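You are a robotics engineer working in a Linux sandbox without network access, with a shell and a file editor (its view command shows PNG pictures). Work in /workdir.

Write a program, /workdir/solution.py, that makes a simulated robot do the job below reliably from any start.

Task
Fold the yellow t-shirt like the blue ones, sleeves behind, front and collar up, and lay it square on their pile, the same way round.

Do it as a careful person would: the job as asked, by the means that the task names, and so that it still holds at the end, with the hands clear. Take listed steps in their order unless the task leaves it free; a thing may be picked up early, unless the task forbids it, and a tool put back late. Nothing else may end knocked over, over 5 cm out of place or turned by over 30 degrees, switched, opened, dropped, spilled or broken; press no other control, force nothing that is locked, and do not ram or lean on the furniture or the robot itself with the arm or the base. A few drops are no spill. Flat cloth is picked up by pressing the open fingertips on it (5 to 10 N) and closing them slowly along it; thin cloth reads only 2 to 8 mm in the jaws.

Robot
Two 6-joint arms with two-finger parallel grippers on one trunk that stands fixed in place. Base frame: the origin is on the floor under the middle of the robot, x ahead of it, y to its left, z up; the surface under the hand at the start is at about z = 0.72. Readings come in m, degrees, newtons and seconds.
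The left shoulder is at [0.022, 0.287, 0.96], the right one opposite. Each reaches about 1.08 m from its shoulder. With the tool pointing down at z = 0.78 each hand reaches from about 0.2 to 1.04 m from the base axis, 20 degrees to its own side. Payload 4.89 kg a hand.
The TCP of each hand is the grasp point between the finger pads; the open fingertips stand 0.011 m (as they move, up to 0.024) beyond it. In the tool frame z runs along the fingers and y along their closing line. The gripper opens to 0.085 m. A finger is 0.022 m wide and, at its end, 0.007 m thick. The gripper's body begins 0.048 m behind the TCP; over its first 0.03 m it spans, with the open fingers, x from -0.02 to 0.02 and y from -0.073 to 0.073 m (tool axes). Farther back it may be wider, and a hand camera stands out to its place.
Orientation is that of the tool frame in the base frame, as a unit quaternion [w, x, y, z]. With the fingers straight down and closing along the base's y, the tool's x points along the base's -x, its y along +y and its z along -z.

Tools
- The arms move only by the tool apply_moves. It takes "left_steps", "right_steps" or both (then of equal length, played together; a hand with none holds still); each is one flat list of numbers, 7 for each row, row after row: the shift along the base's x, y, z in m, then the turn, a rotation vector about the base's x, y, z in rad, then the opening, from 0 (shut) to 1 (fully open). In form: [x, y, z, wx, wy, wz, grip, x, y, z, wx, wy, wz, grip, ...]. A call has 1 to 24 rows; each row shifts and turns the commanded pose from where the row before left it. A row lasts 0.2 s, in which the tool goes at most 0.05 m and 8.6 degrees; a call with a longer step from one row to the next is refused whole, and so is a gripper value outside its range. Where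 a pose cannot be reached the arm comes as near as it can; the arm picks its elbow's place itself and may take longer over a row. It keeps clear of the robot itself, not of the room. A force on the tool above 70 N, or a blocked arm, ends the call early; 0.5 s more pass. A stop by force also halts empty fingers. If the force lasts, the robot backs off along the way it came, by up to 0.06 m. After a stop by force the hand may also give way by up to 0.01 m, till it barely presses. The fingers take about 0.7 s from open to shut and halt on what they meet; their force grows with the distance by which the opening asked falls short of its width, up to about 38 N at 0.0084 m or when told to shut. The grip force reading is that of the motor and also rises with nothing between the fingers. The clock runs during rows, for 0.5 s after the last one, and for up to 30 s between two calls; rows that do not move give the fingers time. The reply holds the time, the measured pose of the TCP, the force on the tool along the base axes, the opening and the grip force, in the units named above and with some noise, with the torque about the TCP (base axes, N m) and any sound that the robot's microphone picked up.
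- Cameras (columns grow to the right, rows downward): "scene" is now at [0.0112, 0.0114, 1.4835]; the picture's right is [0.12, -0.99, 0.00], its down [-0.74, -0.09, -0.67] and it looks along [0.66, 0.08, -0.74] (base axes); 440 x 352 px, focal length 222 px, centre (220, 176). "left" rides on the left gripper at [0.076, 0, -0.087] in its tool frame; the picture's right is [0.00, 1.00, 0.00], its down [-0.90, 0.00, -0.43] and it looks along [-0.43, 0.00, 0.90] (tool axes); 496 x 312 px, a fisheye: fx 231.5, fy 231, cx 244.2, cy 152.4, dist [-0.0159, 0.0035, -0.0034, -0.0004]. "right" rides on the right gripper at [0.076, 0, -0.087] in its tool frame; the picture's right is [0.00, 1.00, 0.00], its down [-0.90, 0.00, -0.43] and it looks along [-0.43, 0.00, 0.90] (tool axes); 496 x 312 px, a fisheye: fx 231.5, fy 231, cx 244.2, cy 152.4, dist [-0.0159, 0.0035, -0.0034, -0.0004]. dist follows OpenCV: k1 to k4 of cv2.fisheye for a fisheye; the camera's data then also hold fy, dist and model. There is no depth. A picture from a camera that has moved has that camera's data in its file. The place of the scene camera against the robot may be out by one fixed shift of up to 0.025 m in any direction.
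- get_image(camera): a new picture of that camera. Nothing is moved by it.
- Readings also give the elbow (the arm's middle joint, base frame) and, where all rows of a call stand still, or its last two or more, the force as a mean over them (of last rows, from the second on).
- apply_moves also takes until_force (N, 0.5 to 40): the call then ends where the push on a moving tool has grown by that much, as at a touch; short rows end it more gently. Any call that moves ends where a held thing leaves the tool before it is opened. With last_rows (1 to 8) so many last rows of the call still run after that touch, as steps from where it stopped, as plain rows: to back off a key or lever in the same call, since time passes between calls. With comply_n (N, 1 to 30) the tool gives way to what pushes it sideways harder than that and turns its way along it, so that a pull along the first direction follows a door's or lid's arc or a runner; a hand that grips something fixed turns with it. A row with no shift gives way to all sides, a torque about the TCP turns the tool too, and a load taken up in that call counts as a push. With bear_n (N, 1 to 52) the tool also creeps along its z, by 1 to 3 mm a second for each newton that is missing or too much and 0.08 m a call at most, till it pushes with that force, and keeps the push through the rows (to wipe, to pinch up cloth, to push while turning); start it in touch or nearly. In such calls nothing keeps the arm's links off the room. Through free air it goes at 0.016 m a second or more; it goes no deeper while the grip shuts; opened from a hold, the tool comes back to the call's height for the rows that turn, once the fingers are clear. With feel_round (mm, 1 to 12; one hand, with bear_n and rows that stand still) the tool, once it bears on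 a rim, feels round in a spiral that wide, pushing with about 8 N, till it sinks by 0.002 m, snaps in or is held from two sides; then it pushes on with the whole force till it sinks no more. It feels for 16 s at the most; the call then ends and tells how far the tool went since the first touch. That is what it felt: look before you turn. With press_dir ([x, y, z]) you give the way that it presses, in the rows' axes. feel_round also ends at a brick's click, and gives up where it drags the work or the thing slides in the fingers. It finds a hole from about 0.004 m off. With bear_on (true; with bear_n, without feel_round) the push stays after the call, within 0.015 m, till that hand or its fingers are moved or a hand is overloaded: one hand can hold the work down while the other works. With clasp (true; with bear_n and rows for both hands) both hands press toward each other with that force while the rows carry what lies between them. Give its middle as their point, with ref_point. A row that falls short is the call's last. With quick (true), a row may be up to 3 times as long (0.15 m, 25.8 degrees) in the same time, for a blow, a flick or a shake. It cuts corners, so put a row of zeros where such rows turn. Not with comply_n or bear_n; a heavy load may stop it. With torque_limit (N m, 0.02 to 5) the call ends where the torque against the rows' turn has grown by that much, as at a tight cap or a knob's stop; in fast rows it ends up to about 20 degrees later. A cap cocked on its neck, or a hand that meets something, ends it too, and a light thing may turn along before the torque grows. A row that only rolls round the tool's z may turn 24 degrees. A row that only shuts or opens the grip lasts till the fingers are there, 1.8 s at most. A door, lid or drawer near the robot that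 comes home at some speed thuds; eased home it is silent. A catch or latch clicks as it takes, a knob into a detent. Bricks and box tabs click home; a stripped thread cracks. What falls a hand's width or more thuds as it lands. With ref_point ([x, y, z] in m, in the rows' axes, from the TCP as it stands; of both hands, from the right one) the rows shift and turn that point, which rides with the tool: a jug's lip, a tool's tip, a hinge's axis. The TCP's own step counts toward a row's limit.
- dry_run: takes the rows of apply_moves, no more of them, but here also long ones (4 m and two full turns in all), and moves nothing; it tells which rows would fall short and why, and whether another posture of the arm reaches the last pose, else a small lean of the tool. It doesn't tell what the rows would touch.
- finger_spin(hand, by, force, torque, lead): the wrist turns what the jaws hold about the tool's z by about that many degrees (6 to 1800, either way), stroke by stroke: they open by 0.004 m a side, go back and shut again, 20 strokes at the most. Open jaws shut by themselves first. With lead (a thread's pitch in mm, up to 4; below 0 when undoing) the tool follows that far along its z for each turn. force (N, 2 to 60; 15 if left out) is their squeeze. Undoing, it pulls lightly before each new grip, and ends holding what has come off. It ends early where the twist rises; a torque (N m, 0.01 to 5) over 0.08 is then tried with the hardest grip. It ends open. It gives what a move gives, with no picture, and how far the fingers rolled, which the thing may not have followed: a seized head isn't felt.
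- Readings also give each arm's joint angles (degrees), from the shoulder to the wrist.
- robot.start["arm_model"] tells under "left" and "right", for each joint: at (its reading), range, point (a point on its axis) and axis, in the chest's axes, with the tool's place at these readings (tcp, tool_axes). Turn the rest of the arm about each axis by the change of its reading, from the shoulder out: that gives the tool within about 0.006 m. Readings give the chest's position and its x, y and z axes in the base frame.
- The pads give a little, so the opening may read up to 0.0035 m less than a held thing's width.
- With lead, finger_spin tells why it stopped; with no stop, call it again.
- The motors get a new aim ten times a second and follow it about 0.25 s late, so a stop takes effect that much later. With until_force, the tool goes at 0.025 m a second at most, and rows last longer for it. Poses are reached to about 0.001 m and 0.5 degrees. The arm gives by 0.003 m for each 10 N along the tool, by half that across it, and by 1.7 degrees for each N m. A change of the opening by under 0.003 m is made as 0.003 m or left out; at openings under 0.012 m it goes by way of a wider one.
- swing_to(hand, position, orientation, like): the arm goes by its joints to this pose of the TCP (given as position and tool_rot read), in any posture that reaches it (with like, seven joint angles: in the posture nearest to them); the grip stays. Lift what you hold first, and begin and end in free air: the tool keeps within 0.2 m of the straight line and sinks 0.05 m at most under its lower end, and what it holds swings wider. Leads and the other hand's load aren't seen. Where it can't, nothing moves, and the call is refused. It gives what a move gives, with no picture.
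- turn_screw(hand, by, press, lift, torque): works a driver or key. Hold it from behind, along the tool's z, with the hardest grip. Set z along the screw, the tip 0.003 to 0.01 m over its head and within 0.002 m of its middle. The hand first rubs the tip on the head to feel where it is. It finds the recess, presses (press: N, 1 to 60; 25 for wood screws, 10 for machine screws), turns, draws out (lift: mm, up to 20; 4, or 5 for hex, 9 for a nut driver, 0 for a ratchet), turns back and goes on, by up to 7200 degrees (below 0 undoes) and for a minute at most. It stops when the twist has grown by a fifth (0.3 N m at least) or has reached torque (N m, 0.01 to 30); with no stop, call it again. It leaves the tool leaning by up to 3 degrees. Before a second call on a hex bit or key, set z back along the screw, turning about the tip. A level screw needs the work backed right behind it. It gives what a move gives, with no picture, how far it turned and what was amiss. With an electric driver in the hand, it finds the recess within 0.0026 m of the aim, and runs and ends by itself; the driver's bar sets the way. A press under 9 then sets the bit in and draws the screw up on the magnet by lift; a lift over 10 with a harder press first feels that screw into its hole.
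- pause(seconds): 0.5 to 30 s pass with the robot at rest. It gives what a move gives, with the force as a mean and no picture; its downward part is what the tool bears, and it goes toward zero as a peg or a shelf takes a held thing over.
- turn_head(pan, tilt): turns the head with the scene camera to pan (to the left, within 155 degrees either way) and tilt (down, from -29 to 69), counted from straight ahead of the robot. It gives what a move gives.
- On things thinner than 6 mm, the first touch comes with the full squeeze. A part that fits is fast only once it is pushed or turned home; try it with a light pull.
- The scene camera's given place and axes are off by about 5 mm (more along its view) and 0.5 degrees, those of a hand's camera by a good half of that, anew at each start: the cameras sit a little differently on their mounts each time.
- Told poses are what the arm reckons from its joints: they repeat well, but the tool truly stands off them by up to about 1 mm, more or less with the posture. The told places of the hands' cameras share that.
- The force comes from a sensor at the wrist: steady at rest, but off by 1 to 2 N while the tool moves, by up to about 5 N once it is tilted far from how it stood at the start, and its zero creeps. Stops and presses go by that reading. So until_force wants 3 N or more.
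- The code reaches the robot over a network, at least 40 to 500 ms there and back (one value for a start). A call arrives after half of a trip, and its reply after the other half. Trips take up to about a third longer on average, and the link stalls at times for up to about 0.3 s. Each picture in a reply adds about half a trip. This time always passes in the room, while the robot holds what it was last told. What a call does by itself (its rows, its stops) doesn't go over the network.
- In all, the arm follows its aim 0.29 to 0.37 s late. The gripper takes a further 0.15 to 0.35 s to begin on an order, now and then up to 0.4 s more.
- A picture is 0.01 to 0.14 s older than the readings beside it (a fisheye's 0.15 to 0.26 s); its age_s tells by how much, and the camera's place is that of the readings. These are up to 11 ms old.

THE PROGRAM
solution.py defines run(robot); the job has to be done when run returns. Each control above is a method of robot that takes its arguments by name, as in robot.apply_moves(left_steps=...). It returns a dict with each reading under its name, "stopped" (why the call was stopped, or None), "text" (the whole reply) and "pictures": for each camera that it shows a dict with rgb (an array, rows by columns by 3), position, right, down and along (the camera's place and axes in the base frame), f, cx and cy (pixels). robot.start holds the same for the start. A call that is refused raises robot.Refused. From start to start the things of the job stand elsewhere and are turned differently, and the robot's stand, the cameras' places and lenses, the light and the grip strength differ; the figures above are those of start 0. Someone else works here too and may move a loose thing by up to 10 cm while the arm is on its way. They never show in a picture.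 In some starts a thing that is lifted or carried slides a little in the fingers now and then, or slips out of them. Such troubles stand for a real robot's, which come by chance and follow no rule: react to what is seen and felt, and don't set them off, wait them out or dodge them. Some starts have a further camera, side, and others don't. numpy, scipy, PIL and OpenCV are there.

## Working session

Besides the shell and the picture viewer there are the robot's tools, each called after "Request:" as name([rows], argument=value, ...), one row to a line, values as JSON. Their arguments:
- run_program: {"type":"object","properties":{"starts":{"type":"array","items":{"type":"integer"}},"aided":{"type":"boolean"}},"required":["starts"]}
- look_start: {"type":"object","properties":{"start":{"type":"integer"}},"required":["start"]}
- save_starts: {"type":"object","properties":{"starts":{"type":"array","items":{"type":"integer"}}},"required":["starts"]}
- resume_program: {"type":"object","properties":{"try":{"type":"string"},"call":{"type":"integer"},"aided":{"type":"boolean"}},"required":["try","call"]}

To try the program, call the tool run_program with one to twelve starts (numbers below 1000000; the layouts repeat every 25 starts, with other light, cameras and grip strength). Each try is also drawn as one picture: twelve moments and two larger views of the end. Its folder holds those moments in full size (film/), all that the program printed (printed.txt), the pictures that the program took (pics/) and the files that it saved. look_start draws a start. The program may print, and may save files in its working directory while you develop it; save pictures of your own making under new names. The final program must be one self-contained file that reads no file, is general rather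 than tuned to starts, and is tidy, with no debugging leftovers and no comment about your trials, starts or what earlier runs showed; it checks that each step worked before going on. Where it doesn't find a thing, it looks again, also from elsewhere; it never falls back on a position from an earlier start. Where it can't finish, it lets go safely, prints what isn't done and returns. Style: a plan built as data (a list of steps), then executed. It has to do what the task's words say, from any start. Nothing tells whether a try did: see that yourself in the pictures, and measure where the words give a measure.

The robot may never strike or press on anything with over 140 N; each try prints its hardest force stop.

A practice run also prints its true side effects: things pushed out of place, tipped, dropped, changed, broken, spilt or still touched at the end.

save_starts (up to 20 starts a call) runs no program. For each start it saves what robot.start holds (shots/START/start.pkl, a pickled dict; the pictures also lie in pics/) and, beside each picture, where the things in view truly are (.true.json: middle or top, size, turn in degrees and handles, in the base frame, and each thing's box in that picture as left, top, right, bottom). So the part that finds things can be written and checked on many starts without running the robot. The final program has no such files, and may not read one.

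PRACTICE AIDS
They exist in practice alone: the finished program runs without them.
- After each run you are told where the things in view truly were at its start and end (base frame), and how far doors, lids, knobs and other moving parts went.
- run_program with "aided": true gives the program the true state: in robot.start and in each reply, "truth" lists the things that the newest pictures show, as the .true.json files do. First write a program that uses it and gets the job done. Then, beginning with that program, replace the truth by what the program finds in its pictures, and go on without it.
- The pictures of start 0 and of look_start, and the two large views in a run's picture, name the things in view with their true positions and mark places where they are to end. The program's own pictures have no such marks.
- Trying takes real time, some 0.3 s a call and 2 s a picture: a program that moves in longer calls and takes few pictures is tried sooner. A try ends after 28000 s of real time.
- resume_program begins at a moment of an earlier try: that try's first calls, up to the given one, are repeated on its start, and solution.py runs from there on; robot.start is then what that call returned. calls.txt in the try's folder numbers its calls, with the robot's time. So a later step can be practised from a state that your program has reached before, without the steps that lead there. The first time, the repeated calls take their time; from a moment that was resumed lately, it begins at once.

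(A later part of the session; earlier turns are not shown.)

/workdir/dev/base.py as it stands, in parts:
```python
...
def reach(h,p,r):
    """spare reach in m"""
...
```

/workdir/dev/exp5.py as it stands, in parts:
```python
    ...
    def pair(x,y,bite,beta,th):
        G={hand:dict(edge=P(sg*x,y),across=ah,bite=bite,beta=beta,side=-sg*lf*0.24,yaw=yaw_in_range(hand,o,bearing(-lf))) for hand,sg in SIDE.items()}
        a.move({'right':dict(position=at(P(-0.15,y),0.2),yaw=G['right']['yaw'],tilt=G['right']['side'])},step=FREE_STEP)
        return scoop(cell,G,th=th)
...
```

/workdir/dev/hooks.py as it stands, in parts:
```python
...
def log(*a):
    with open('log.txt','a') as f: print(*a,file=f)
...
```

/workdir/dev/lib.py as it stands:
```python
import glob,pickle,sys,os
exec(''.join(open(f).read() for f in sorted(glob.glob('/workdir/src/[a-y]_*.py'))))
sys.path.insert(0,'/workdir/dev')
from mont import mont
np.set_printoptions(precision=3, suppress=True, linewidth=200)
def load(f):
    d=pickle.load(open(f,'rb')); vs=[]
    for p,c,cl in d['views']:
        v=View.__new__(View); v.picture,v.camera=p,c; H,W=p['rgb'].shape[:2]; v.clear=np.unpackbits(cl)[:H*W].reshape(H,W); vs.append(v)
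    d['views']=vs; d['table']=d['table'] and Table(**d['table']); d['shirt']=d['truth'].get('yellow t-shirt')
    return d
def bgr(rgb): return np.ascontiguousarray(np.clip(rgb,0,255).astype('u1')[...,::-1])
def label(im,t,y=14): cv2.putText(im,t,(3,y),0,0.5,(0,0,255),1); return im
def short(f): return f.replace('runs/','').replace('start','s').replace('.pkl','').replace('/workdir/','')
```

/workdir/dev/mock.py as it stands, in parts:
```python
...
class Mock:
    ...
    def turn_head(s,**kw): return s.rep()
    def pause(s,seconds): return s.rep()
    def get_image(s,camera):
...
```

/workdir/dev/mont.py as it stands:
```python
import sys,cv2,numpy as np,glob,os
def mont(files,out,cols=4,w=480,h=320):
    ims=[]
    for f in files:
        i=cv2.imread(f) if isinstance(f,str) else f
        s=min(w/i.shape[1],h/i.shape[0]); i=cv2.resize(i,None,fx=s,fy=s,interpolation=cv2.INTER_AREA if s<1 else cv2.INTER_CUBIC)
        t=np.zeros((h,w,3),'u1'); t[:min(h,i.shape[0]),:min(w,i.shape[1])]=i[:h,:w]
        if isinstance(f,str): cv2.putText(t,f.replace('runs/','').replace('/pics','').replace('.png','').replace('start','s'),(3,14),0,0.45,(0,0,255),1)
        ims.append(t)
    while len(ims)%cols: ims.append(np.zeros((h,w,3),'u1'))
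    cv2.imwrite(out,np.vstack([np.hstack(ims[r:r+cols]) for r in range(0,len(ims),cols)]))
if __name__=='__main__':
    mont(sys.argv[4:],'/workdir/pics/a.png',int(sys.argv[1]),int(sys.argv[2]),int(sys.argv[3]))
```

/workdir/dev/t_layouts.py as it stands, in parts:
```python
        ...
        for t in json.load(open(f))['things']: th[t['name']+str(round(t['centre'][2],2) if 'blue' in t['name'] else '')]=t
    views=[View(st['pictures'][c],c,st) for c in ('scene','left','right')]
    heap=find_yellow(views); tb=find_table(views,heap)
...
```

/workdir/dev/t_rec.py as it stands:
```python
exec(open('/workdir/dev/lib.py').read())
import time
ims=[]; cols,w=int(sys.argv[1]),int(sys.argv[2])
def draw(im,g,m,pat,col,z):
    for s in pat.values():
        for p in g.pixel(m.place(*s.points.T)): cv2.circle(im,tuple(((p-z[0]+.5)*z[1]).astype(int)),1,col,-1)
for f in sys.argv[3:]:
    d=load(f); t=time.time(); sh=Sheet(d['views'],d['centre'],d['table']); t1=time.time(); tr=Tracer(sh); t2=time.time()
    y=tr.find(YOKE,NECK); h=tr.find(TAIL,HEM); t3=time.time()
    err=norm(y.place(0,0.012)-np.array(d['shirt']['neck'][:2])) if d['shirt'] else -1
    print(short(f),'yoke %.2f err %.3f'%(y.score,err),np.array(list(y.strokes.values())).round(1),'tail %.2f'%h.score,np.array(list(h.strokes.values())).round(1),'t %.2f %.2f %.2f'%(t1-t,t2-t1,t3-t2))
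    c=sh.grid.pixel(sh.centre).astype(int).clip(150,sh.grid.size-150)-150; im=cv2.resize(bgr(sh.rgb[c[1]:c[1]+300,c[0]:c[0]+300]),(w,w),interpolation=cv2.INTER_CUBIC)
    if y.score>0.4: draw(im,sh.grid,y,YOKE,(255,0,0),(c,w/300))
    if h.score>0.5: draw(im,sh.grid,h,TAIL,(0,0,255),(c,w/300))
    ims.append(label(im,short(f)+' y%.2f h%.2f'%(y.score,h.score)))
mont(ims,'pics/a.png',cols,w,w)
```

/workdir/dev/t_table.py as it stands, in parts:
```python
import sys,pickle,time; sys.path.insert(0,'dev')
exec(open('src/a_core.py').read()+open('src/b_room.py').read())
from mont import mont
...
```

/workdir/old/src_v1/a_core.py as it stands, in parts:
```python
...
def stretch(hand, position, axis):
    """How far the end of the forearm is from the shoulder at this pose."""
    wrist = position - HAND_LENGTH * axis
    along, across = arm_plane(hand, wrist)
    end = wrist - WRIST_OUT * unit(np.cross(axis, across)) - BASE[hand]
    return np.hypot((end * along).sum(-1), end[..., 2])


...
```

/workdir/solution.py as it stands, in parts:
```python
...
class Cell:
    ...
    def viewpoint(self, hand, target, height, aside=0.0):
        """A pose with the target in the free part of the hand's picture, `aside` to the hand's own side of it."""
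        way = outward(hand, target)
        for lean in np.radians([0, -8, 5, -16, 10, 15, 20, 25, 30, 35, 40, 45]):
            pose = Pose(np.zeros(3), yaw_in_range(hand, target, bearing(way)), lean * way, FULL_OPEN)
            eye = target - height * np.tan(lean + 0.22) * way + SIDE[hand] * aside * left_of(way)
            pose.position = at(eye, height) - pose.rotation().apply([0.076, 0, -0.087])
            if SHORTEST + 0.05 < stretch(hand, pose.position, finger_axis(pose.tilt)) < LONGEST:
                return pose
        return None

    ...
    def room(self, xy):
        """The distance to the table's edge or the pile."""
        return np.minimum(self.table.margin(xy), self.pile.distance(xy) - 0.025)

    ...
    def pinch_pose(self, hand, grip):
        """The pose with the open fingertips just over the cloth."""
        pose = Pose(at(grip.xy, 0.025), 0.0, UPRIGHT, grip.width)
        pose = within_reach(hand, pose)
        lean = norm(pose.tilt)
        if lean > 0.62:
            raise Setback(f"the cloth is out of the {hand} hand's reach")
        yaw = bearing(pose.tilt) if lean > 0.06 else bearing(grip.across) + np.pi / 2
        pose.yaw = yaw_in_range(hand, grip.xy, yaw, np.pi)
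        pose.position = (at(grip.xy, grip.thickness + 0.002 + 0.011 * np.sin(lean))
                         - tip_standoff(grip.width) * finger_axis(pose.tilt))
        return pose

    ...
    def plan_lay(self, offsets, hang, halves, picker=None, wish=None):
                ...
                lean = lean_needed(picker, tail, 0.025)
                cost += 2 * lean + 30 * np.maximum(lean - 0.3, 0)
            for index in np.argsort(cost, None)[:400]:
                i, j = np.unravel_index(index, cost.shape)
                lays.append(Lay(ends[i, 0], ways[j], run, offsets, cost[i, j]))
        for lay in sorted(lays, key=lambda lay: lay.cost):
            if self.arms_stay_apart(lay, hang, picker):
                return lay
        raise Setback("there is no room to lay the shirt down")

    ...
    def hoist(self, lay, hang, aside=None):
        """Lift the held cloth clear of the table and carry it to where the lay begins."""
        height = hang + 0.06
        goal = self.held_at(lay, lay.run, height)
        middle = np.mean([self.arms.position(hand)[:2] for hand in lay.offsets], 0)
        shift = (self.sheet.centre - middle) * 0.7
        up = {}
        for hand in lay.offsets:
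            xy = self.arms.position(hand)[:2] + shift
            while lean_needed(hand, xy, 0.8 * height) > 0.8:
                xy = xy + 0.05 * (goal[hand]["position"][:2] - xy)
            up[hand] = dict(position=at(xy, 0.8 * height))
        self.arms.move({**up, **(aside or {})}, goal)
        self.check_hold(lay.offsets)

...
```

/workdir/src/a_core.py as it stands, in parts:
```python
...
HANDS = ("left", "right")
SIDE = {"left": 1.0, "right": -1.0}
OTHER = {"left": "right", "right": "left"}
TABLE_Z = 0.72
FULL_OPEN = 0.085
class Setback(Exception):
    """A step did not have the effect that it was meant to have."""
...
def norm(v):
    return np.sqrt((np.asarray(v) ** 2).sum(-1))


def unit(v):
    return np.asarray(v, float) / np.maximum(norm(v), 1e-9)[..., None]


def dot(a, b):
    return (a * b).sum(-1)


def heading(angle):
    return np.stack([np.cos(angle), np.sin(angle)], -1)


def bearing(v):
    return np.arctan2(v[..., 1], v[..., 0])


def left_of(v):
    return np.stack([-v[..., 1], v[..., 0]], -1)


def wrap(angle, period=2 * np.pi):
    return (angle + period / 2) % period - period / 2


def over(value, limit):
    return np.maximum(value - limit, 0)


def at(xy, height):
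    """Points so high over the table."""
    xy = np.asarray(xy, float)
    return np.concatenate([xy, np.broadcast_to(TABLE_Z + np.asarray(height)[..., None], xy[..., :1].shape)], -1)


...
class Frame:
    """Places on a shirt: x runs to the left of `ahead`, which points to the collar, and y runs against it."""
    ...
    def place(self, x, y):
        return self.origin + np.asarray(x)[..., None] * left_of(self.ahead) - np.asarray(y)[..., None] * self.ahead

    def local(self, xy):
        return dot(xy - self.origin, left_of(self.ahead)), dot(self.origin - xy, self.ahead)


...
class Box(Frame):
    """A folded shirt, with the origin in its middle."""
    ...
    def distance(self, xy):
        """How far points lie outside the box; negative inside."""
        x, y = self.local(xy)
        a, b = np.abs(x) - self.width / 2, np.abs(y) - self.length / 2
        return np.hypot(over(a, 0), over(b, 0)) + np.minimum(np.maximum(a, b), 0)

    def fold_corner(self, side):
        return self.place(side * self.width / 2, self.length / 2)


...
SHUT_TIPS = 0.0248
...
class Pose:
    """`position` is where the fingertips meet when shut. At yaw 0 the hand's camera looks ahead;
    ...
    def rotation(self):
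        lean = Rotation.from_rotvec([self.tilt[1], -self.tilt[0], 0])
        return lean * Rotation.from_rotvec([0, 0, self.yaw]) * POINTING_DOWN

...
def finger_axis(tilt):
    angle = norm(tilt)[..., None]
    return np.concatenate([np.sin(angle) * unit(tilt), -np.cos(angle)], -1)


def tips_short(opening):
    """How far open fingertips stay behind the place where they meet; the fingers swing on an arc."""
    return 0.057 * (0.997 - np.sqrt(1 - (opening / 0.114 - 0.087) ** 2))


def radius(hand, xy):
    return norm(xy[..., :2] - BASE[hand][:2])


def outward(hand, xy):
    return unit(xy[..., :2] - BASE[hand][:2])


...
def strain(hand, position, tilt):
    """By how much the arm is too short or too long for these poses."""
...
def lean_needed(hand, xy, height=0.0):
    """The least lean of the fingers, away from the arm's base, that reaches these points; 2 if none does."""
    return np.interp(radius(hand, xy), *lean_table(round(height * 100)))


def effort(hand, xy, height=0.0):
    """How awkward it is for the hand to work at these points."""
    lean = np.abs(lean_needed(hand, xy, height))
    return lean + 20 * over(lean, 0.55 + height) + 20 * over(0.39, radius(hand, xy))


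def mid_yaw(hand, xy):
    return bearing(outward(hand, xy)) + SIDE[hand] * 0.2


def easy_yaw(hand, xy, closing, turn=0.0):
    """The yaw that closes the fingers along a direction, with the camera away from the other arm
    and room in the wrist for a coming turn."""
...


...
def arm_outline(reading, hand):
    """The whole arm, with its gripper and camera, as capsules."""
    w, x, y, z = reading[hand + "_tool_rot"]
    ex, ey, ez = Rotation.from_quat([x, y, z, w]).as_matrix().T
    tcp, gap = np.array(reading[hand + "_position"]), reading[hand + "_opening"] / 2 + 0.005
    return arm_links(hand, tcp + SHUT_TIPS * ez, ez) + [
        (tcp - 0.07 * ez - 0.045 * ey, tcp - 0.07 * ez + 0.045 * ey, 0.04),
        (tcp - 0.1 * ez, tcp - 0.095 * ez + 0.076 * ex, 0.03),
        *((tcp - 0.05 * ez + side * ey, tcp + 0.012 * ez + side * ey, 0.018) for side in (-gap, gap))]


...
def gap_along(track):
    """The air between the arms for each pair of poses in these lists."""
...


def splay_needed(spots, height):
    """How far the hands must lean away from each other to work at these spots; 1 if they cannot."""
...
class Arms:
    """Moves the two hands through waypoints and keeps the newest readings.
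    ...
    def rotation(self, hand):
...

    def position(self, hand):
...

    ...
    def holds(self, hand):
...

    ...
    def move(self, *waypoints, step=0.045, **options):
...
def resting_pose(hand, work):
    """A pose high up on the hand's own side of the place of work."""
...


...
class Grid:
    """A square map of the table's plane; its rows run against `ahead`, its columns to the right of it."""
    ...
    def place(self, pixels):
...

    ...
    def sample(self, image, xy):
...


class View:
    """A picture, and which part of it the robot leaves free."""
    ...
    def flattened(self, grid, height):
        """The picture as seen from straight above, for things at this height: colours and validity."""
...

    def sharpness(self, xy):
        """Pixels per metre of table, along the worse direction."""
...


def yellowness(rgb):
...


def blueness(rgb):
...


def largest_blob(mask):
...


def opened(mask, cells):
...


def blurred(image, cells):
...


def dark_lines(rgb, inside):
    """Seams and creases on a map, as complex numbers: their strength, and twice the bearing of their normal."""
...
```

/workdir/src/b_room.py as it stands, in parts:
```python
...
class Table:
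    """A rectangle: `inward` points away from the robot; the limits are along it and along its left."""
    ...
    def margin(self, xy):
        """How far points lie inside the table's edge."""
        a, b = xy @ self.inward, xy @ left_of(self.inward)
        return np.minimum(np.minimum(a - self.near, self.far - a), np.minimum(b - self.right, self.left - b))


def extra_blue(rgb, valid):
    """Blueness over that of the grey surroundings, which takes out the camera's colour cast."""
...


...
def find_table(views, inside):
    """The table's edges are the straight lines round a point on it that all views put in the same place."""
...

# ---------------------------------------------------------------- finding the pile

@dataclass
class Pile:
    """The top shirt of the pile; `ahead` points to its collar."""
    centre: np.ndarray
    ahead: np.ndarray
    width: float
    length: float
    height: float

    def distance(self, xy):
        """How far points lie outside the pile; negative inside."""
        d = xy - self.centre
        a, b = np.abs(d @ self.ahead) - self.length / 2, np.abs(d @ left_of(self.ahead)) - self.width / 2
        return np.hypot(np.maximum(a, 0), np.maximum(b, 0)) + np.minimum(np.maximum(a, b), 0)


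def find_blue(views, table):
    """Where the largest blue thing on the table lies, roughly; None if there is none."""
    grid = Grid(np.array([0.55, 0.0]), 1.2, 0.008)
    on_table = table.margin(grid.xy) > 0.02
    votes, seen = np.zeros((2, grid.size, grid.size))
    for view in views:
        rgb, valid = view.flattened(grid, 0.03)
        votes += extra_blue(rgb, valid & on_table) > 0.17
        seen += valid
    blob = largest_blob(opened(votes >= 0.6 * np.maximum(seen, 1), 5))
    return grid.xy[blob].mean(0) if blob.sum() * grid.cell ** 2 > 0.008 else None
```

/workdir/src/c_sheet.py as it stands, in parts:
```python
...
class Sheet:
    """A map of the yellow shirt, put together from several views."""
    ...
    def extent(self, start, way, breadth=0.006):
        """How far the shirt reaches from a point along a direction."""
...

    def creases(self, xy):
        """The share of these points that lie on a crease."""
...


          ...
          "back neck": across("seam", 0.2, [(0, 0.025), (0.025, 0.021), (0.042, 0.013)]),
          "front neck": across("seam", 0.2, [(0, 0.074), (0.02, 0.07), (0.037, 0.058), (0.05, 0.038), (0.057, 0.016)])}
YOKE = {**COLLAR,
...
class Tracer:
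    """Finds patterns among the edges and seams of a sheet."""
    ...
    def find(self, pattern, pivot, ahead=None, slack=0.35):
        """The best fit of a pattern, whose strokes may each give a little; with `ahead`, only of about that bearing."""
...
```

View /workdir/pics/a.png

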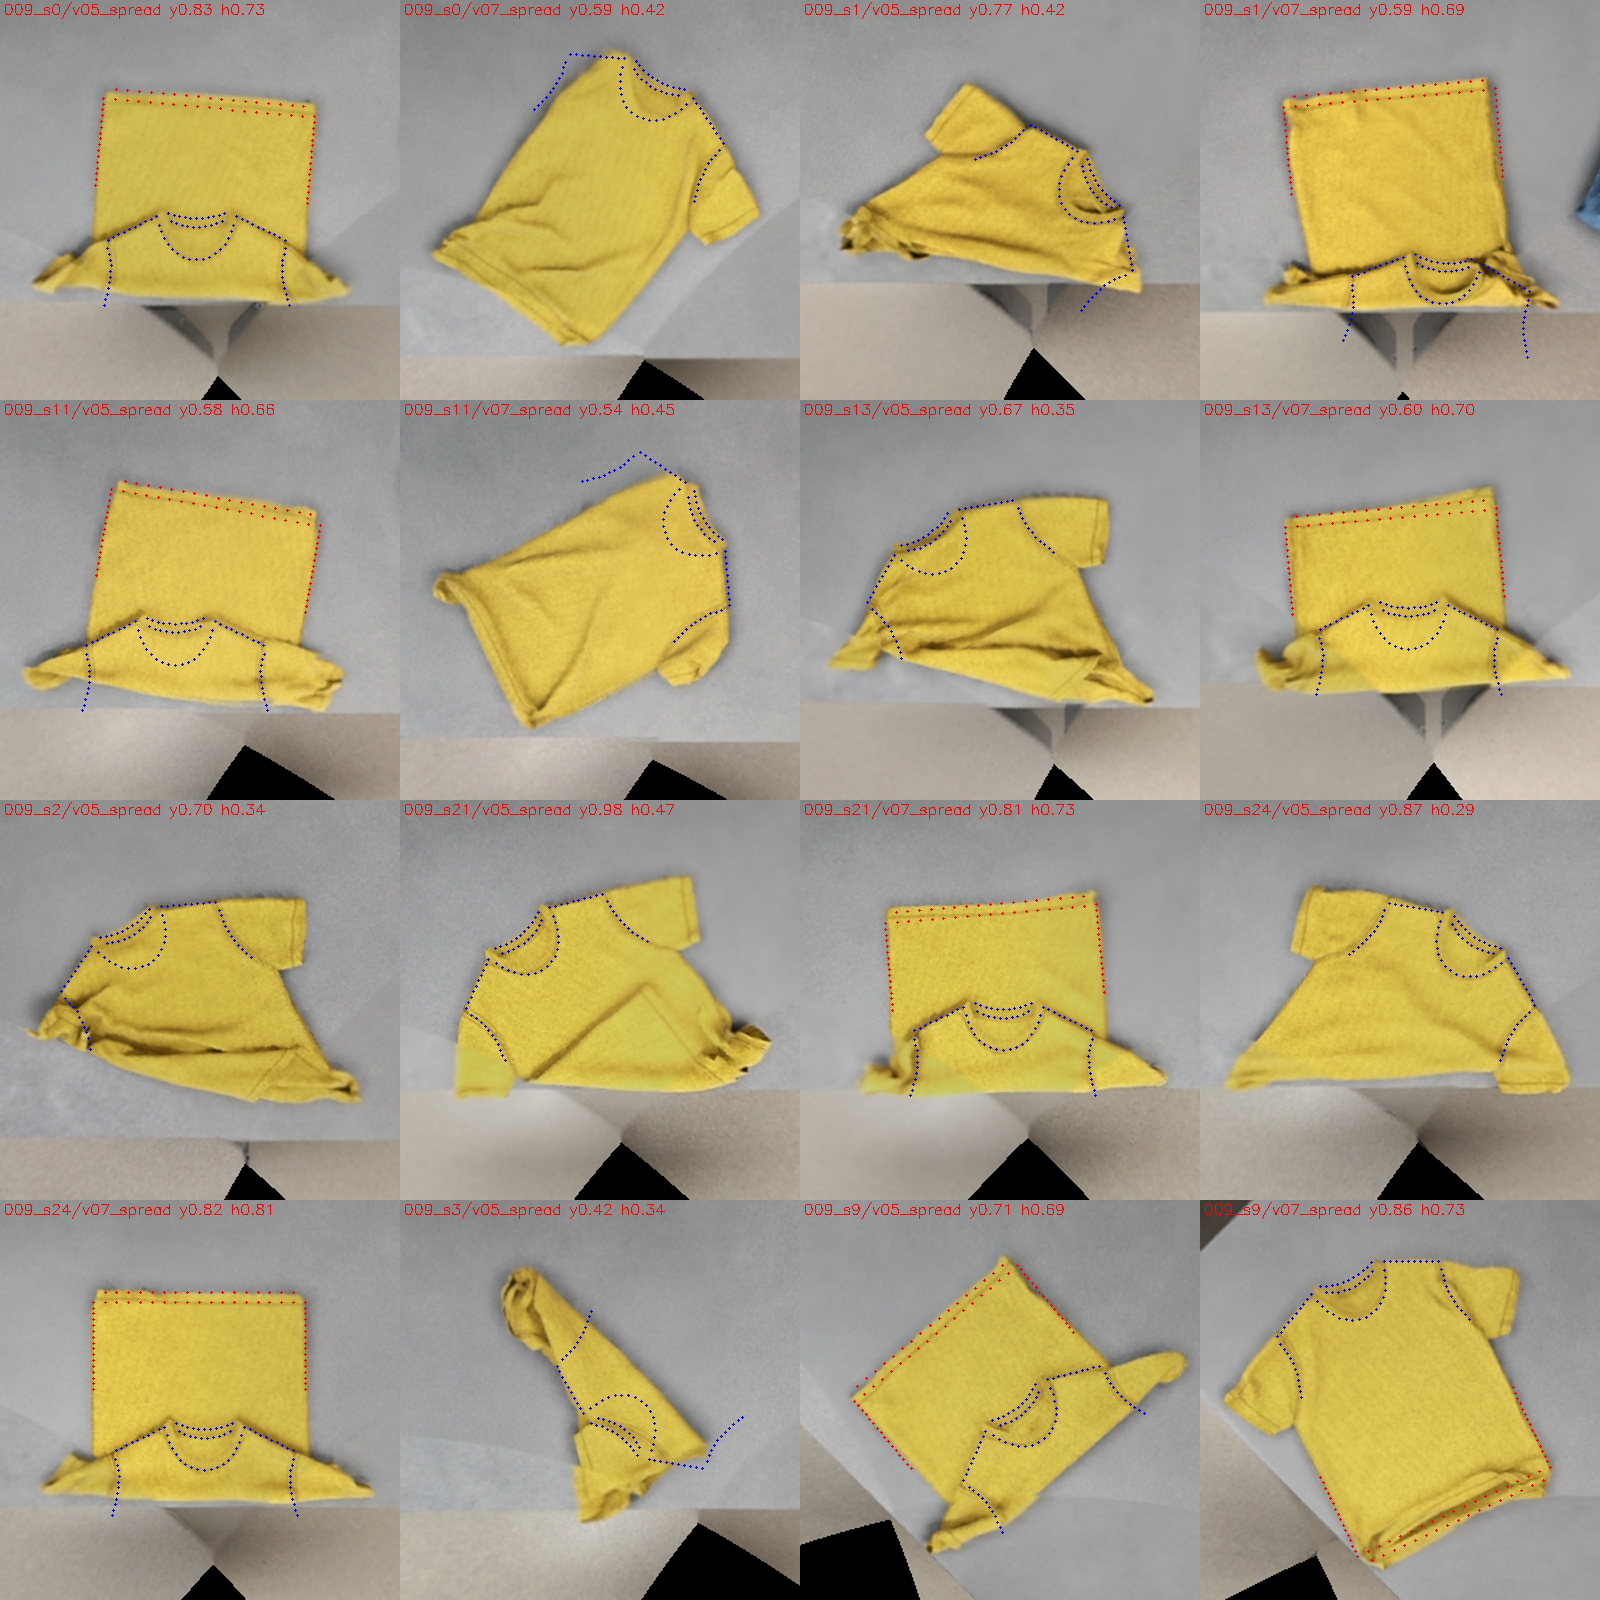

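```bash
cd /workdir && python3 dev/t_rec.py 6 300 runs/009_start*/v*_trail1.pkl runs/009_start*/v*_survey.pkl 2>&1 | awk '{printf "%s %s %s | ", $1,$3,$5; for(i=1;i<=NF;i++) if($i=="tail") printf "%s\n",$(i+1)}' | sort -k2 -r | head -8
python3 - <<'E'
s=open('/workdir/src/b_room.py').read()
s=s[:s.index('# ---------------------------------------------------------------- finding the pile')]
s=s.replace("a, b = xy @ self.inward, xy @ left_of(self.inward)\n        return","a, b = dot(xy, self.inward), dot(xy, left_of(self.inward))\n        return")
s+='''# ---------------------------------------------------------------- finding the pile

def find_blue(views, table):
    """Where the largest blue thing on the table lies, roughly; None if there is none."""
    grid = Grid(np.array([0.55, 0.0]), 1.2, 0.008)
    on_table = table.margin(grid.xy) > 0.02
    votes, seen = np.zeros((2, grid.size, grid.size))
    for view in views:
        rgb, valid = view.flattened(grid, 0.03)
        votes += extra_blue(rgb, valid & on_table) > 0.15
        seen += valid
    blob = largest_blob(opened(votes >= 0.6 * np.maximum(seen, 1), 5))
    return grid.xy[blob].mean(0) if blob.sum() * grid.cell ** 2 > 0.008 else None


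def fit_box(grid, mask, ahead):
    """The rectangle along the straight parts of a blob's four edges, facing about `ahead`."""
    points = grid.xy[mask]
    angle = np.radians(cv2.minAreaRect((points * 1000).astype(np.float32))[2])
    frame = Frame(points.mean(0), heading(bearing(ahead) + wrap(angle - bearing(ahead), np.pi / 2)))
    stations, steps = np.linspace(-0.065, 0.065, 14), np.arange(0, 0.3, 0.001)

    def edge(way):
        probes = frame.origin + stations[:, None, None] * left_of(way) + steps[:, None] * way
        return grid.sample(mask, probes).sum(1) * 0.001

    def slant(reach):
        return np.median((reach[7:] - reach[:7]) / (stations[7] - stations[0]))

    def edges():
        return [edge(heading(bearing(frame.ahead) + quarter * np.pi / 2)) for quarter in range(4)]

    frame.ahead = heading(bearing(frame.ahead) - np.mean([slant(reach) for reach in edges()]))
    top, left, bottom, right = (np.median(reach) for reach in edges())
    return Box(frame.place((left - right) / 2, (bottom - top) / 2), frame.ahead, left + right, top + bottom)


def pile_height(views, centre):
    """The height at which two views of the pile's top agree best."""
    grid = Grid(centre, 0.17, 0.002)

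    def agreement(height):
        (a, seen_a), (b, seen_b) = (view.flattened(grid, height) for view in views)
        a, b = (blurred(np.log(over(rgb[..., 0], 0) + 10), 1) for rgb in (a, b))
        both = ndimage.binary_erosion(seen_a & seen_b, iterations=8)
        a, b = (np.tanh(30 * (shade - blurred(shade, 3)))[both] for shade in (a, b))
        return a @ b / np.sqrt((a @ a) * (b @ b) + 1e-9)

    return max(np.arange(0.015, 0.1, 0.003), key=agreement)


def measure_pile(view, centre, height, table):
    """The top shirt of the pile, whose collar is its end with the most dark lines; None unless it is all in view."""
    grid = Grid(centre, 0.26, 0.002)
    (rgb, valid), (foot, _) = view.flattened(grid, height), view.flattened(grid, 0.3 * height)
    bare = valid & (table.margin(grid.xy) > 0.02) & (norm(grid.xy - centre) > 0.16) & (yellowness(rgb) < 0.3)
    if bare.sum() < 500:
        return None
    blue, low_blue = (blurred(blueness(colours * 150 / np.median(rgb[bare], 0)), 1) for colours in (rgb, foot))
    level = max(0.5 * np.percentile(blue[norm(grid.xy - centre) < 0.1], 75), 0.08)
    mask = ndimage.binary_fill_holes(largest_blob(opened((blue > level) & (low_blue > level) & valid, 5)))
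    if mask.sum() * grid.cell ** 2 < 0.02 or not valid[ndimage.binary_dilation(mask, iterations=2)].all():
        return None
    box = fit_box(grid, mask, table.inward)
    box = box if box.length > box.width else fit_box(grid, mask, left_of(box.ahead))
    x, y = np.meshgrid(np.linspace(-0.05, 0.05, 30), np.linspace(0.03, 0.085, 20))
    lines = np.abs(dark_lines(rgb, mask))
    ends = [grid.sample(lines, box.place(x, sign * y)).mean() for sign in (-1, 1)]
    return replace(box, ahead=box.ahead * np.sign(ends[0] - ends[1]), height=height)


'''
open('/workdir/src/b_room.py','w').write(s)
E
cat > dev/t_pile.py <<'E'
exec(open('/workdir/dev/lib.py').read())
import time
for f in sorted(glob.glob('runs/009_start*/v01_survey.pkl')):
    d=load(f); b=d['truth'].get('pile0.75')
    if not b: continue
    c=np.array(b['centre'][:2]); ah=heading(np.radians(b['yaw']+90)); g=Grid(c,0.15,0.004); p=find_blue(d['views'],d['table'])
    vs=sorted([v for v in d['views'] if v.camera!='scene'],key=lambda v:-v.sharpness(c)*v.flattened(g,0.042)[1].mean())[:2]
    t=time.time(); h=pile_height(vs,p); print(short(f),'rough',p-c,'h %.3f'%h,'t %.2f'%(time.time()-t))
    for v in vs:
        m=measure_pile(v,p,0.042,d['table'])
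        if m: print('    ',np.array(Frame(c,ah).local(m.origin)),'%.1f %.3f %.3f'%(np.degrees(wrap(bearing(m.ahead)-bearing(ah))),m.width,m.length))
E
python3 dev/t_pile.py
```

```text
009_s24/v02_trail1 0.57 0.086 | 0.29
009_s1/v01_survey 0.51 0.065 | 0.29
009_s10/v01_survey 0.49 0.066 | 0.26
009_s2/v01_survey 0.48 0.074 | 0.23
009_s1/v02_trail1 0.47 0.236 | 0.34
009_s21/v02_trail1 0.47 0.057 | 0.30
009_s2/v02_trail1 0.46 0.088 | 0.32
009_s10/v02_trail1 0.45 0.257 | 0.36
009_s0/v01_survey rough [-0.008  0.008] h 0.030 t 0.25
     [0.007 0.01 ] -0.8 0.182 0.215
009_s1/v01_survey rough [-0.011  0.006] h 0.030 t 0.17
     [-0.001  0.013] -0.3 0.179 0.213
009_s11/v01_survey rough [-0.01   0.002] h 0.021 t 0.25
     [0.004 0.007] -1.5 0.181 0.216
     [0.003 0.019] -0.7 0.181 0.211
009_s12/v01_survey rough [-0.012 -0.   ] h 0.036 t 0.23
     [0.001 0.013] -0.8 0.181 0.216
009_s13/v01_survey rough [-0.013  0.002] h 0.027 t 0.14
009_s2/v01_survey rough [-0.01   0.002] h 0.039 t 0.18
009_s21/v01_survey rough [-0.016  0.013] h 0.033 t 0.14
009_s24/v01_survey rough [-0.006 -0.002] h 0.036 t 0.14
     [0.002 0.017] -0.3 0.180 0.214
009_s3/v01_survey rough [-0.009  0.006] h 0.027 t 0.15
     [0.007 0.006] -0.2 0.180 0.214
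```

```bash
cd /workdir && cat > dev/t_feas.py <<'E'
exec(open('/workdir/dev/lib.py').read())
import time
an=np.radians(np.arange(-120,121,15)); print(' '*22,np.degrees(an).astype(int))
for w in (0.135,0.25):
  for hgt in (0.02,0.4):
    for c in ((.45,0),(.6,0),(.8,0),(.95,0),(.6,.25),(.6,-.25),(.45,-.35),(.75,-.2)):
        c=np.array(c); nat=bearing(outward('right',c)-outward('left',c)); u=heading(nat+an)
        s=splay_needed({'left':c+w/2*u,'right':c-w/2*u},hgt)
        print(w,hgt,c,'%4d'%np.degrees(nat),''.join('%5s'%('-' if v==1 else int(round(v/.12))) for v in s))
c=np.random.rand(3000,2)*0.3+[.5,0]; t=time.time(); splay_needed({'left':c+[0,.07],'right':c-[0,.07]},0.02); print(time.time()-t)
E
python3 dev/t_feas.py
```

```text
                       [-119 -105  -90  -75  -59  -45  -29  -14    0   14   29   45   59   75   90  105  119]
0.135 0.02 [0.45 0.  ]   90     2    2    2    2    2    2    2    2    2    2    2    2    2    2    2    2    2
0.135 0.02 [0.6 0. ]   90     2    2    2    2    2    2    2    2    2    2    2    2    2    2    2    2    2
0.135 0.02 [0.8 0. ]   90     -    -    -    3    2    2    2    2    2    2    2    2    2    3    -    -    -
0.135 0.02 [0.95 0.  ]   90     -    -    -    -    -    3    2    2    2    2    2    3    -    -    -    -    -
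0.135 0.02 [0.6  0.25]  106     2    2    2    2    2    2    2    2    2    2    2    2    2    3    -    -    -
0.135 0.02 [ 0.6  -0.25]   73     -    -    -    3    2    2    2    2    2    2    2    2    2    2    2    2    2
0.135 0.02 [ 0.45 -0.35]   63     -    -    -    3    2    2    2    2    2    2    2    2    2    2    2    2    2
0.135 0.02 [ 0.75 -0.2 ]   77     -    -    -    -    3    3    2    2    2    2    2    2    2    2    2    2    -
0.135 0.4 [0.45 0.  ]   90     2    2    2    2    2    2    2    2    2    2    2    2    2    2    2    2    2
0.135 0.4 [0.6 0. ]   90     -    2    2    2    2    2    2    2    2    2    2    2    2    2    2    2    -
0.135 0.4 [0.8 0. ]   90     -    -    -    -    3    3    2    2    2    2    2    3    3    -    -    -    -
0.135 0.4 [0.95 0.  ]   90     -    -    -    -    -    3    1    1    1    1    1    3    -    -    -    -    -
0.135 0.4 [0.6  0.25]  106     -    2    2    2    2    2    2    2    2    2    2    3    3    -    -    -    -
0.135 0.4 [ 0.6  -0.25]   73     -    -    -    -    3    3    2    2    2    2    2    2    2    2    2    2    -
0.135 0.4 [ 0.45 -0.35]   63     -    -    -    -    3    3    2    2    2    2    2    2    2    2    2    2    -
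0.135 0.4 [ 0.75 -0.2 ]   77     -    -    -    -    -    3    2    2    2    2    2    2    2    2    -    -    -
0.25 0.02 [0.45 0.  ]   90     0    0    0    0    0    0    0    0    0    0    0    0    0    0    0    0    0
0.25 0.02 [0.6 0. ]   90     0    0    0    0    0    0    0    0    0    0    0    0    0    0    0    0    0
0.25 0.02 [0.8 0. ]   90     -    2    1    0    0    0    0    0    0    0    0    0    0    0    1    2    -
0.25 0.02 [0.95 0.  ]   90     -    -    -    1    0    0    0    0    0    0    0    0    0    1    -    -    -
0.25 0.02 [0.6  0.25]  106     0    0    0    0    0    0    0    0    0    0    0    0    0    0    1    2    -
0.25 0.02 [ 0.6  -0.25]   73     -    2    1    0    0    0    0    0    0    0    0    0    0    0    0    0    0
0.25 0.02 [ 0.45 -0.35]   63     3    2    1    0    0    0    0    0    0    0    0    0    0    0    0    0    0
0.25 0.02 [ 0.75 -0.2 ]   77     -    -    3    0    0    0    0    0    0    0    0    0    0    0    0    0    -
0.25 0.4 [0.45 0.  ]   90     0    0    0    0    0    0    0    0    0    0    0    0    0    0    0    0    0
0.25 0.4 [0.6 0. ]   90     1    1    0    0    0    0    0    0    0    0    0    0    0    0    0    1    1
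0.25 0.4 [0.8 0. ]   90     -    -    3    0    0    0    0    0    0    0    0    0    0    0    3    -    -
0.25 0.4 [0.95 0.  ]   90     -    -    -    0    0    0    0    0    0    0    0    0    0    0    -    -    -
0.25 0.4 [0.6  0.25]  106     -    0    0    0    0    0    0    0    0    0    0    0    0    0    2    -    -
0.25 0.4 [ 0.6  -0.25]   73     -    -    2    0    0    0    0    0    0    0    0    0    0    0    0    0    -
0.25 0.4 [ 0.45 -0.35]   63     -    -    2    0    0    0    0    0    0    0    0    0    0    0    0    0    -
0.25 0.4 [ 0.75 -0.2 ]   77     -    -    -    0    0    0    0    0    0    0    0    0    0    0    0    0    0
0.34673118591308594
```

```bash
cd /workdir && python3 - <<'E'
s=open('src/a_core.py').read()
s=s.replace('''def mid_yaw(hand, xy):''','''def pair_effort(spots, height=0.0):
    """How awkward it is for both hands to work at once; the farther out, the less their line may be askew."""
    line, middle = spots["left"] - spots["right"], (spots["left"] + spots["right"]) / 2
    skew = np.abs(wrap(bearing(line) - bearing(outward("right", middle) - outward("left", middle))))
    reach = np.maximum(radius("left", middle), radius("right", middle)) + 0.15 * height
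    limit = np.interp(reach, [0.72, 0.86, 1.0], [1.6, 1.0, 0.55]) + 3 * np.minimum(norm(line) - 0.135, 0.13)
    return sum(effort(hand, spots[hand], height) for hand in HANDS) + 0.1 * skew + 5 * over(skew, limit)


def mid_yaw(hand, xy):''')
open('src/a_core.py','w').write(s)
E
cat > src/d_skills.py <<'E'
# ---------------------------------------------------------------- handling cloth

@dataclass
class Grip:
    """A pinch at an edge: one finger stands `bite` inside it, the other comes in from `outside` of it.

    The fingers lean inward by `rake`; the cloth is up to `top` high; the hand is going to turn by `turn`."""
    edge: np.ndarray
    inward: np.ndarray
    bite: float = 0.03
    rake: float = 0.07
    top: float = 0.015
    outside: float = 0.012
    turn: float = 0.0
    force: float = 4.5

    @property
    def spot(self):
        return self.edge + self.bite * self.inward


def pinch_effort(hand, edge, inward):
    """Far out the fingers must lean, which is bad where they then point out of the cloth."""
    return effort(hand, edge) + 5 * over(lean_needed(hand, edge), 0) * over(-dot(outward(hand, edge), inward), 0)


def pair_up(grips):
    """Give one of two grips to each hand."""
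    options = [dict(zip(HANDS, order)) for order in (grips, grips[::-1])]
    return min(options, key=lambda option: pair_effort({hand: grip.edge for hand, grip in option.items()}))


def touching(xy, height, yaw, tilt, opening):
    """The pose whose lowest fingertip edge is at this height, with the fingertips round `xy`."""
    along, aside = abs(tilt @ left_of(heading(yaw))), abs(tilt @ heading(yaw))
    lift = opening / 2 * np.sin(along) + 0.011 * np.sin(aside)
    return Pose(at(xy, height + lift) + tips_short(opening) * finger_axis(tilt), yaw, tilt, opening)


class Pinch:
    """The poses by which a hand takes a grip, closing as nearly across the edge as its reach allows."""

    def __init__(self, hand, grip, splay):
        turn, extra, aside = (values.ravel() for values in np.meshgrid(
            np.radians(np.arange(-90, 91, 10)), np.arange(0, 0.45, 0.05), np.linspace(-0.72, 0.72, 49)))
        closing = heading(bearing(grip.inward) + turn)
        tilts = (grip.rake * np.cos(turn) + extra)[:, None] * closing + aside[:, None] * left_of(closing)
        short = sum(strain(hand, at(xy, 0.01), tilts) for xy in (grip.edge, grip.spot))
        crowding = over(norm(splay), tilts @ unit(splay))
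        best = (turn ** 2 + 3 * extra ** 2 + aside ** 2 + 1000 * short + 30 * crowding).argmin()
        if short[best] > 0.005:
            raise Setback(f"the cloth is out of the {hand} hand's reach")
        squareness = np.cos(turn[best])
        self.tilt, self.width = tilts[best], max(grip.bite + grip.outside * squareness, 0.024)
        self.yaw = easy_yaw(hand, grip.edge, closing[best], grip.turn)
        depth = (grip.bite - grip.outside) / 2 * squareness ** 2 + 0.55 * grip.bite * (1 - squareness ** 2)
        self.start = grip.edge + depth * grip.inward
        self.travel = self.width / 2 * squareness * closing[best]

    def pose(self, height, share_open=1.0):
        return touching(self.start + (1 - share_open) * self.travel, height, self.yaw, self.tilt, share_open * self.width)


@dataclass
class Lay:
    """Cloth that hangs `hang` long is let down while the hands go `run` along `way`, their middle ending at `end`.

    `offsets` puts each holding hand to the left of that way."""
    end: np.ndarray
    way: np.ndarray
    run: float
    hang: float
    offsets: dict
    splay: float = 0.0
    cost: float = 0.0

    def spots(self, before_end=0.0):
        return {hand: self.end - before_end * self.way + offset * left_of(self.way) for hand, offset in self.offsets.items()}


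class Cell:
    """The robot at its table: looking, pinching, folding over, laying down and sliding."""

    def __init__(self, robot):
        self.robot, self.arms = robot, Arms(robot)
        self.table = self.pile = self.sheet = None
        self.pending = []

    # ---- moving about and looking

    def travel(self, goals, after=()):
        """Go through the air; hands that have just let go draw back first."""
        before, self.pending = self.pending, []
        self.arms.travel(goals, before, after)

    def shoot(self, *cameras):
        return [View(self.robot.get_image(camera=camera)["pictures"][camera], camera, self.arms.reading)
                for camera in cameras]

    @staticmethod
    def viewpoint(hand, target, height, aside):
        """A pose with the target in the free part of the hand's picture, `aside` to the hand's own side of it."""
        way = outward(hand, target)
        for lean in np.radians([-8, -3, -14, 2, -20, 7, 12, 17, 22, 27, 32, 38, 45]):
            pose = Pose(np.zeros(3), float(bearing(way)), lean * way, FULL_OPEN)
            eye = target - height * np.tan(lean + 0.26) * way + SIDE[hand] * aside * left_of(way)
            pose.position = at(eye, height) - pose.rotation().apply([0.076, 0, -0.087 - SHUT_TIPS])
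            if radius(hand, pose.position) > 0.33 and strain(hand, pose.position, pose.tilt) == 0:
                return pose
        return None

    def look(self, target, hands, height, aside=0.0):
        """Views of a place on the table from these hands; an empty hand that does not look gives way."""
        idle = {hand: resting_pose(hand, target) for hand in HANDS if self.is_free(hand)}
        for aside in np.arange(aside + 0.1 * (len(hands) - 1), 0.45, 0.03):
            looking = {hand: pose for hand in hands if (pose := self.viewpoint(hand, target, height, aside))}
            if gap_along({hand: [pose] for hand, pose in {**self.arms.pose, **idle, **looking}.items()}) > 0.04:
                break
        self.travel({**idle, **looking}, after=[{hand: {} for hand in idle}] * 2)
        return self.shoot(*looking)

    def is_free(self, hand):
        return self.arms.pose[hand].opening > 0 or any(hand in point for point in self.pending)

    def see(self, target, hands=HANDS, height=0.48, level=0.004):
        """Map the shirt, which is expected at the target, looking again at what is hidden of it."""
        views = self.look(target, hands, height)
        self.sheet = Sheet(views, target, self.table, level)
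        for _ in range(2):
            if len(self.sheet.hidden) < 8 or not all(map(self.is_free, HANDS)):
                break
            spot = self.sheet.hidden[norm(self.sheet.hidden - self.sheet.centre).argmax()]
            views += self.look(spot, [self.best_hand(spot)], height)
            self.sheet = Sheet(views, self.sheet.centre, self.table, level)
        return self.sheet

    def room(self, xy):
        """The distance to the table's edge or the pile."""
        return np.minimum(self.table.margin(xy), self.pile.distance(xy) - 0.025)

    @staticmethod
    def best_hand(*spots):
        return min(HANDS, key=lambda hand: sum(effort(hand, xy) + 0.5 * abs(radius(hand, xy) - 0.62) for xy in spots))

    # ---- pinching and letting go

    def pinch(self, grips, splay=0.0):
        """Press the open fingertips on the cloth and close them along it; a hand that misses tries once more."""
        spots = {hand: grips[hand].edge if hand in grips else self.arms.pose[hand].position[:2] for hand in HANDS}
        if len(grips) == 2 or not all(map(self.is_free, HANDS)):
            splay = max(splay, splay_needed(spots, 0.03))
            if splay == 1:
                raise Setback("the arms are in each other's way")
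        for _ in range(2):
            self.squeeze({hand: Pinch(hand, grip, splay * unit(spots[OTHER[hand]] - spots[hand]))
                          for hand, grip in grips.items()}, grips)
            grips = {hand: replace(grip, bite=grip.bite + 0.012, outside=0.015, force=6.0)
                     for hand, grip in grips.items() if not self.arms.holds(hand)}
            if not grips:
                return
            self.let_go(grips)
        raise Setback("the fingers caught no cloth")

    def squeeze(self, pinches, grips):
        arms = self.arms
        tops = {hand: grip.top + self.pile.height * (self.pile.distance(grip.spot) < 0.03) for hand, grip in grips.items()}
        goals = {OTHER[hand]: resting_pose(OTHER[hand], grip.edge) for hand, grip in grips.items()
                 if self.is_free(OTHER[hand])}
        goals.update({hand: pinch.pose(tops[hand] + 0.06) for hand, pinch in pinches.items()})
        self.travel(goals, after=[{}, {**{hand: vars(pinch.pose(tops[hand])) for hand, pinch in pinches.items()}, "step": 0.032}])
        levels = {}
        for hand, pinch in pinches.items():
            arms.move({hand: vars(pinch.pose(-0.005))}, step=0.02, until_force=grips[hand].force)
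            levels[hand] = arms.position(hand)[2] - pinch.pose(0.0).position[2] - 0.00045 * grips[hand].force
        arms.move(*({hand: vars(pinch.pose(levels[hand], share)) for hand, pinch in pinches.items()}
                    for share in (0.8, 0.6, 0.4, 0.3, 0.0)))
        if any(arms.reading[hand + "_opening"] > 0.016 for hand in pinches):
            arms.reading = self.robot.pause(seconds=0.5)

    def let_go(self, hands, ways=None):
        """Open these hands and draw them up, wiping the held edge flat along `ways`; done with the next travel."""
        def drawn(shift, lift):
            return {hand: dict(position=self.arms.pose[hand].position + [*(shift * ways[hand] if ways else (0, 0)), lift])
                    for hand in hands}
        self.pending = [{hand: dict(opening=0.03) for hand in hands}] * 2 + [
            {**drawn(0.035, 0.004), "step": 0.036}, {**drawn(0.045, 0.075), "step": 0.04}]

    def check_hold(self, hands):
        if not all(map(self.arms.holds, hands)):
            raise Setback("the cloth slipped out of the fingers")

    def release_all(self):
        """Lower whatever is held to the table, let go of it and lift the hands."""
        arms = self.arms
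        if not self.pending:
            high = {hand: dict(position=at(arms.pose[hand].position[:2], 0.08)) for hand in HANDS
                    if arms.holds(hand) and arms.pose[hand].position[2] > TABLE_Z + 0.09}
            if high:
                arms.move(high)
            self.let_go([hand for hand in HANDS if arms.pose[hand].opening == 0 or arms.pose[hand].position[2] < TABLE_Z + 0.15])
        before, self.pending = self.pending, []
        if any(hand in before[0] for hand in HANDS):
            arms.move(*before)

    # ---- folding over

    def fold_over(self, targets, peak, height):
        """Carry the held edge on an arc to the targets and leave it there, `height` over the table."""
        begin = {hand: self.arms.pose[hand] for hand in targets}
        ways = {hand: unit(targets[hand] - begin[hand].position[:2]) for hand in targets}
        count = max(5, int(max(norm(targets[hand] - begin[hand].position[:2]) for hand in targets) / 0.03))

        def on_arc(hand, share):
            pose, way = begin[hand], ways[hand]
            xy = pose.position[:2] + (0.25 * (1 - np.cos(np.pi * share)) + 0.5 * share) * (targets[hand] - pose.position[:2])
            return dict(position=at(xy, max(peak, 0.02) * np.sin(np.pi * share) + height * share + 0.005 * (1 - share)),
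                        tilt=pose.tilt - share * (pose.tilt @ way + 0.38) * way)

        self.arms.move(*({hand: on_arc(hand, (i + 1) / count) for hand in targets} for i in range(count)))
        self.check_hold(targets)
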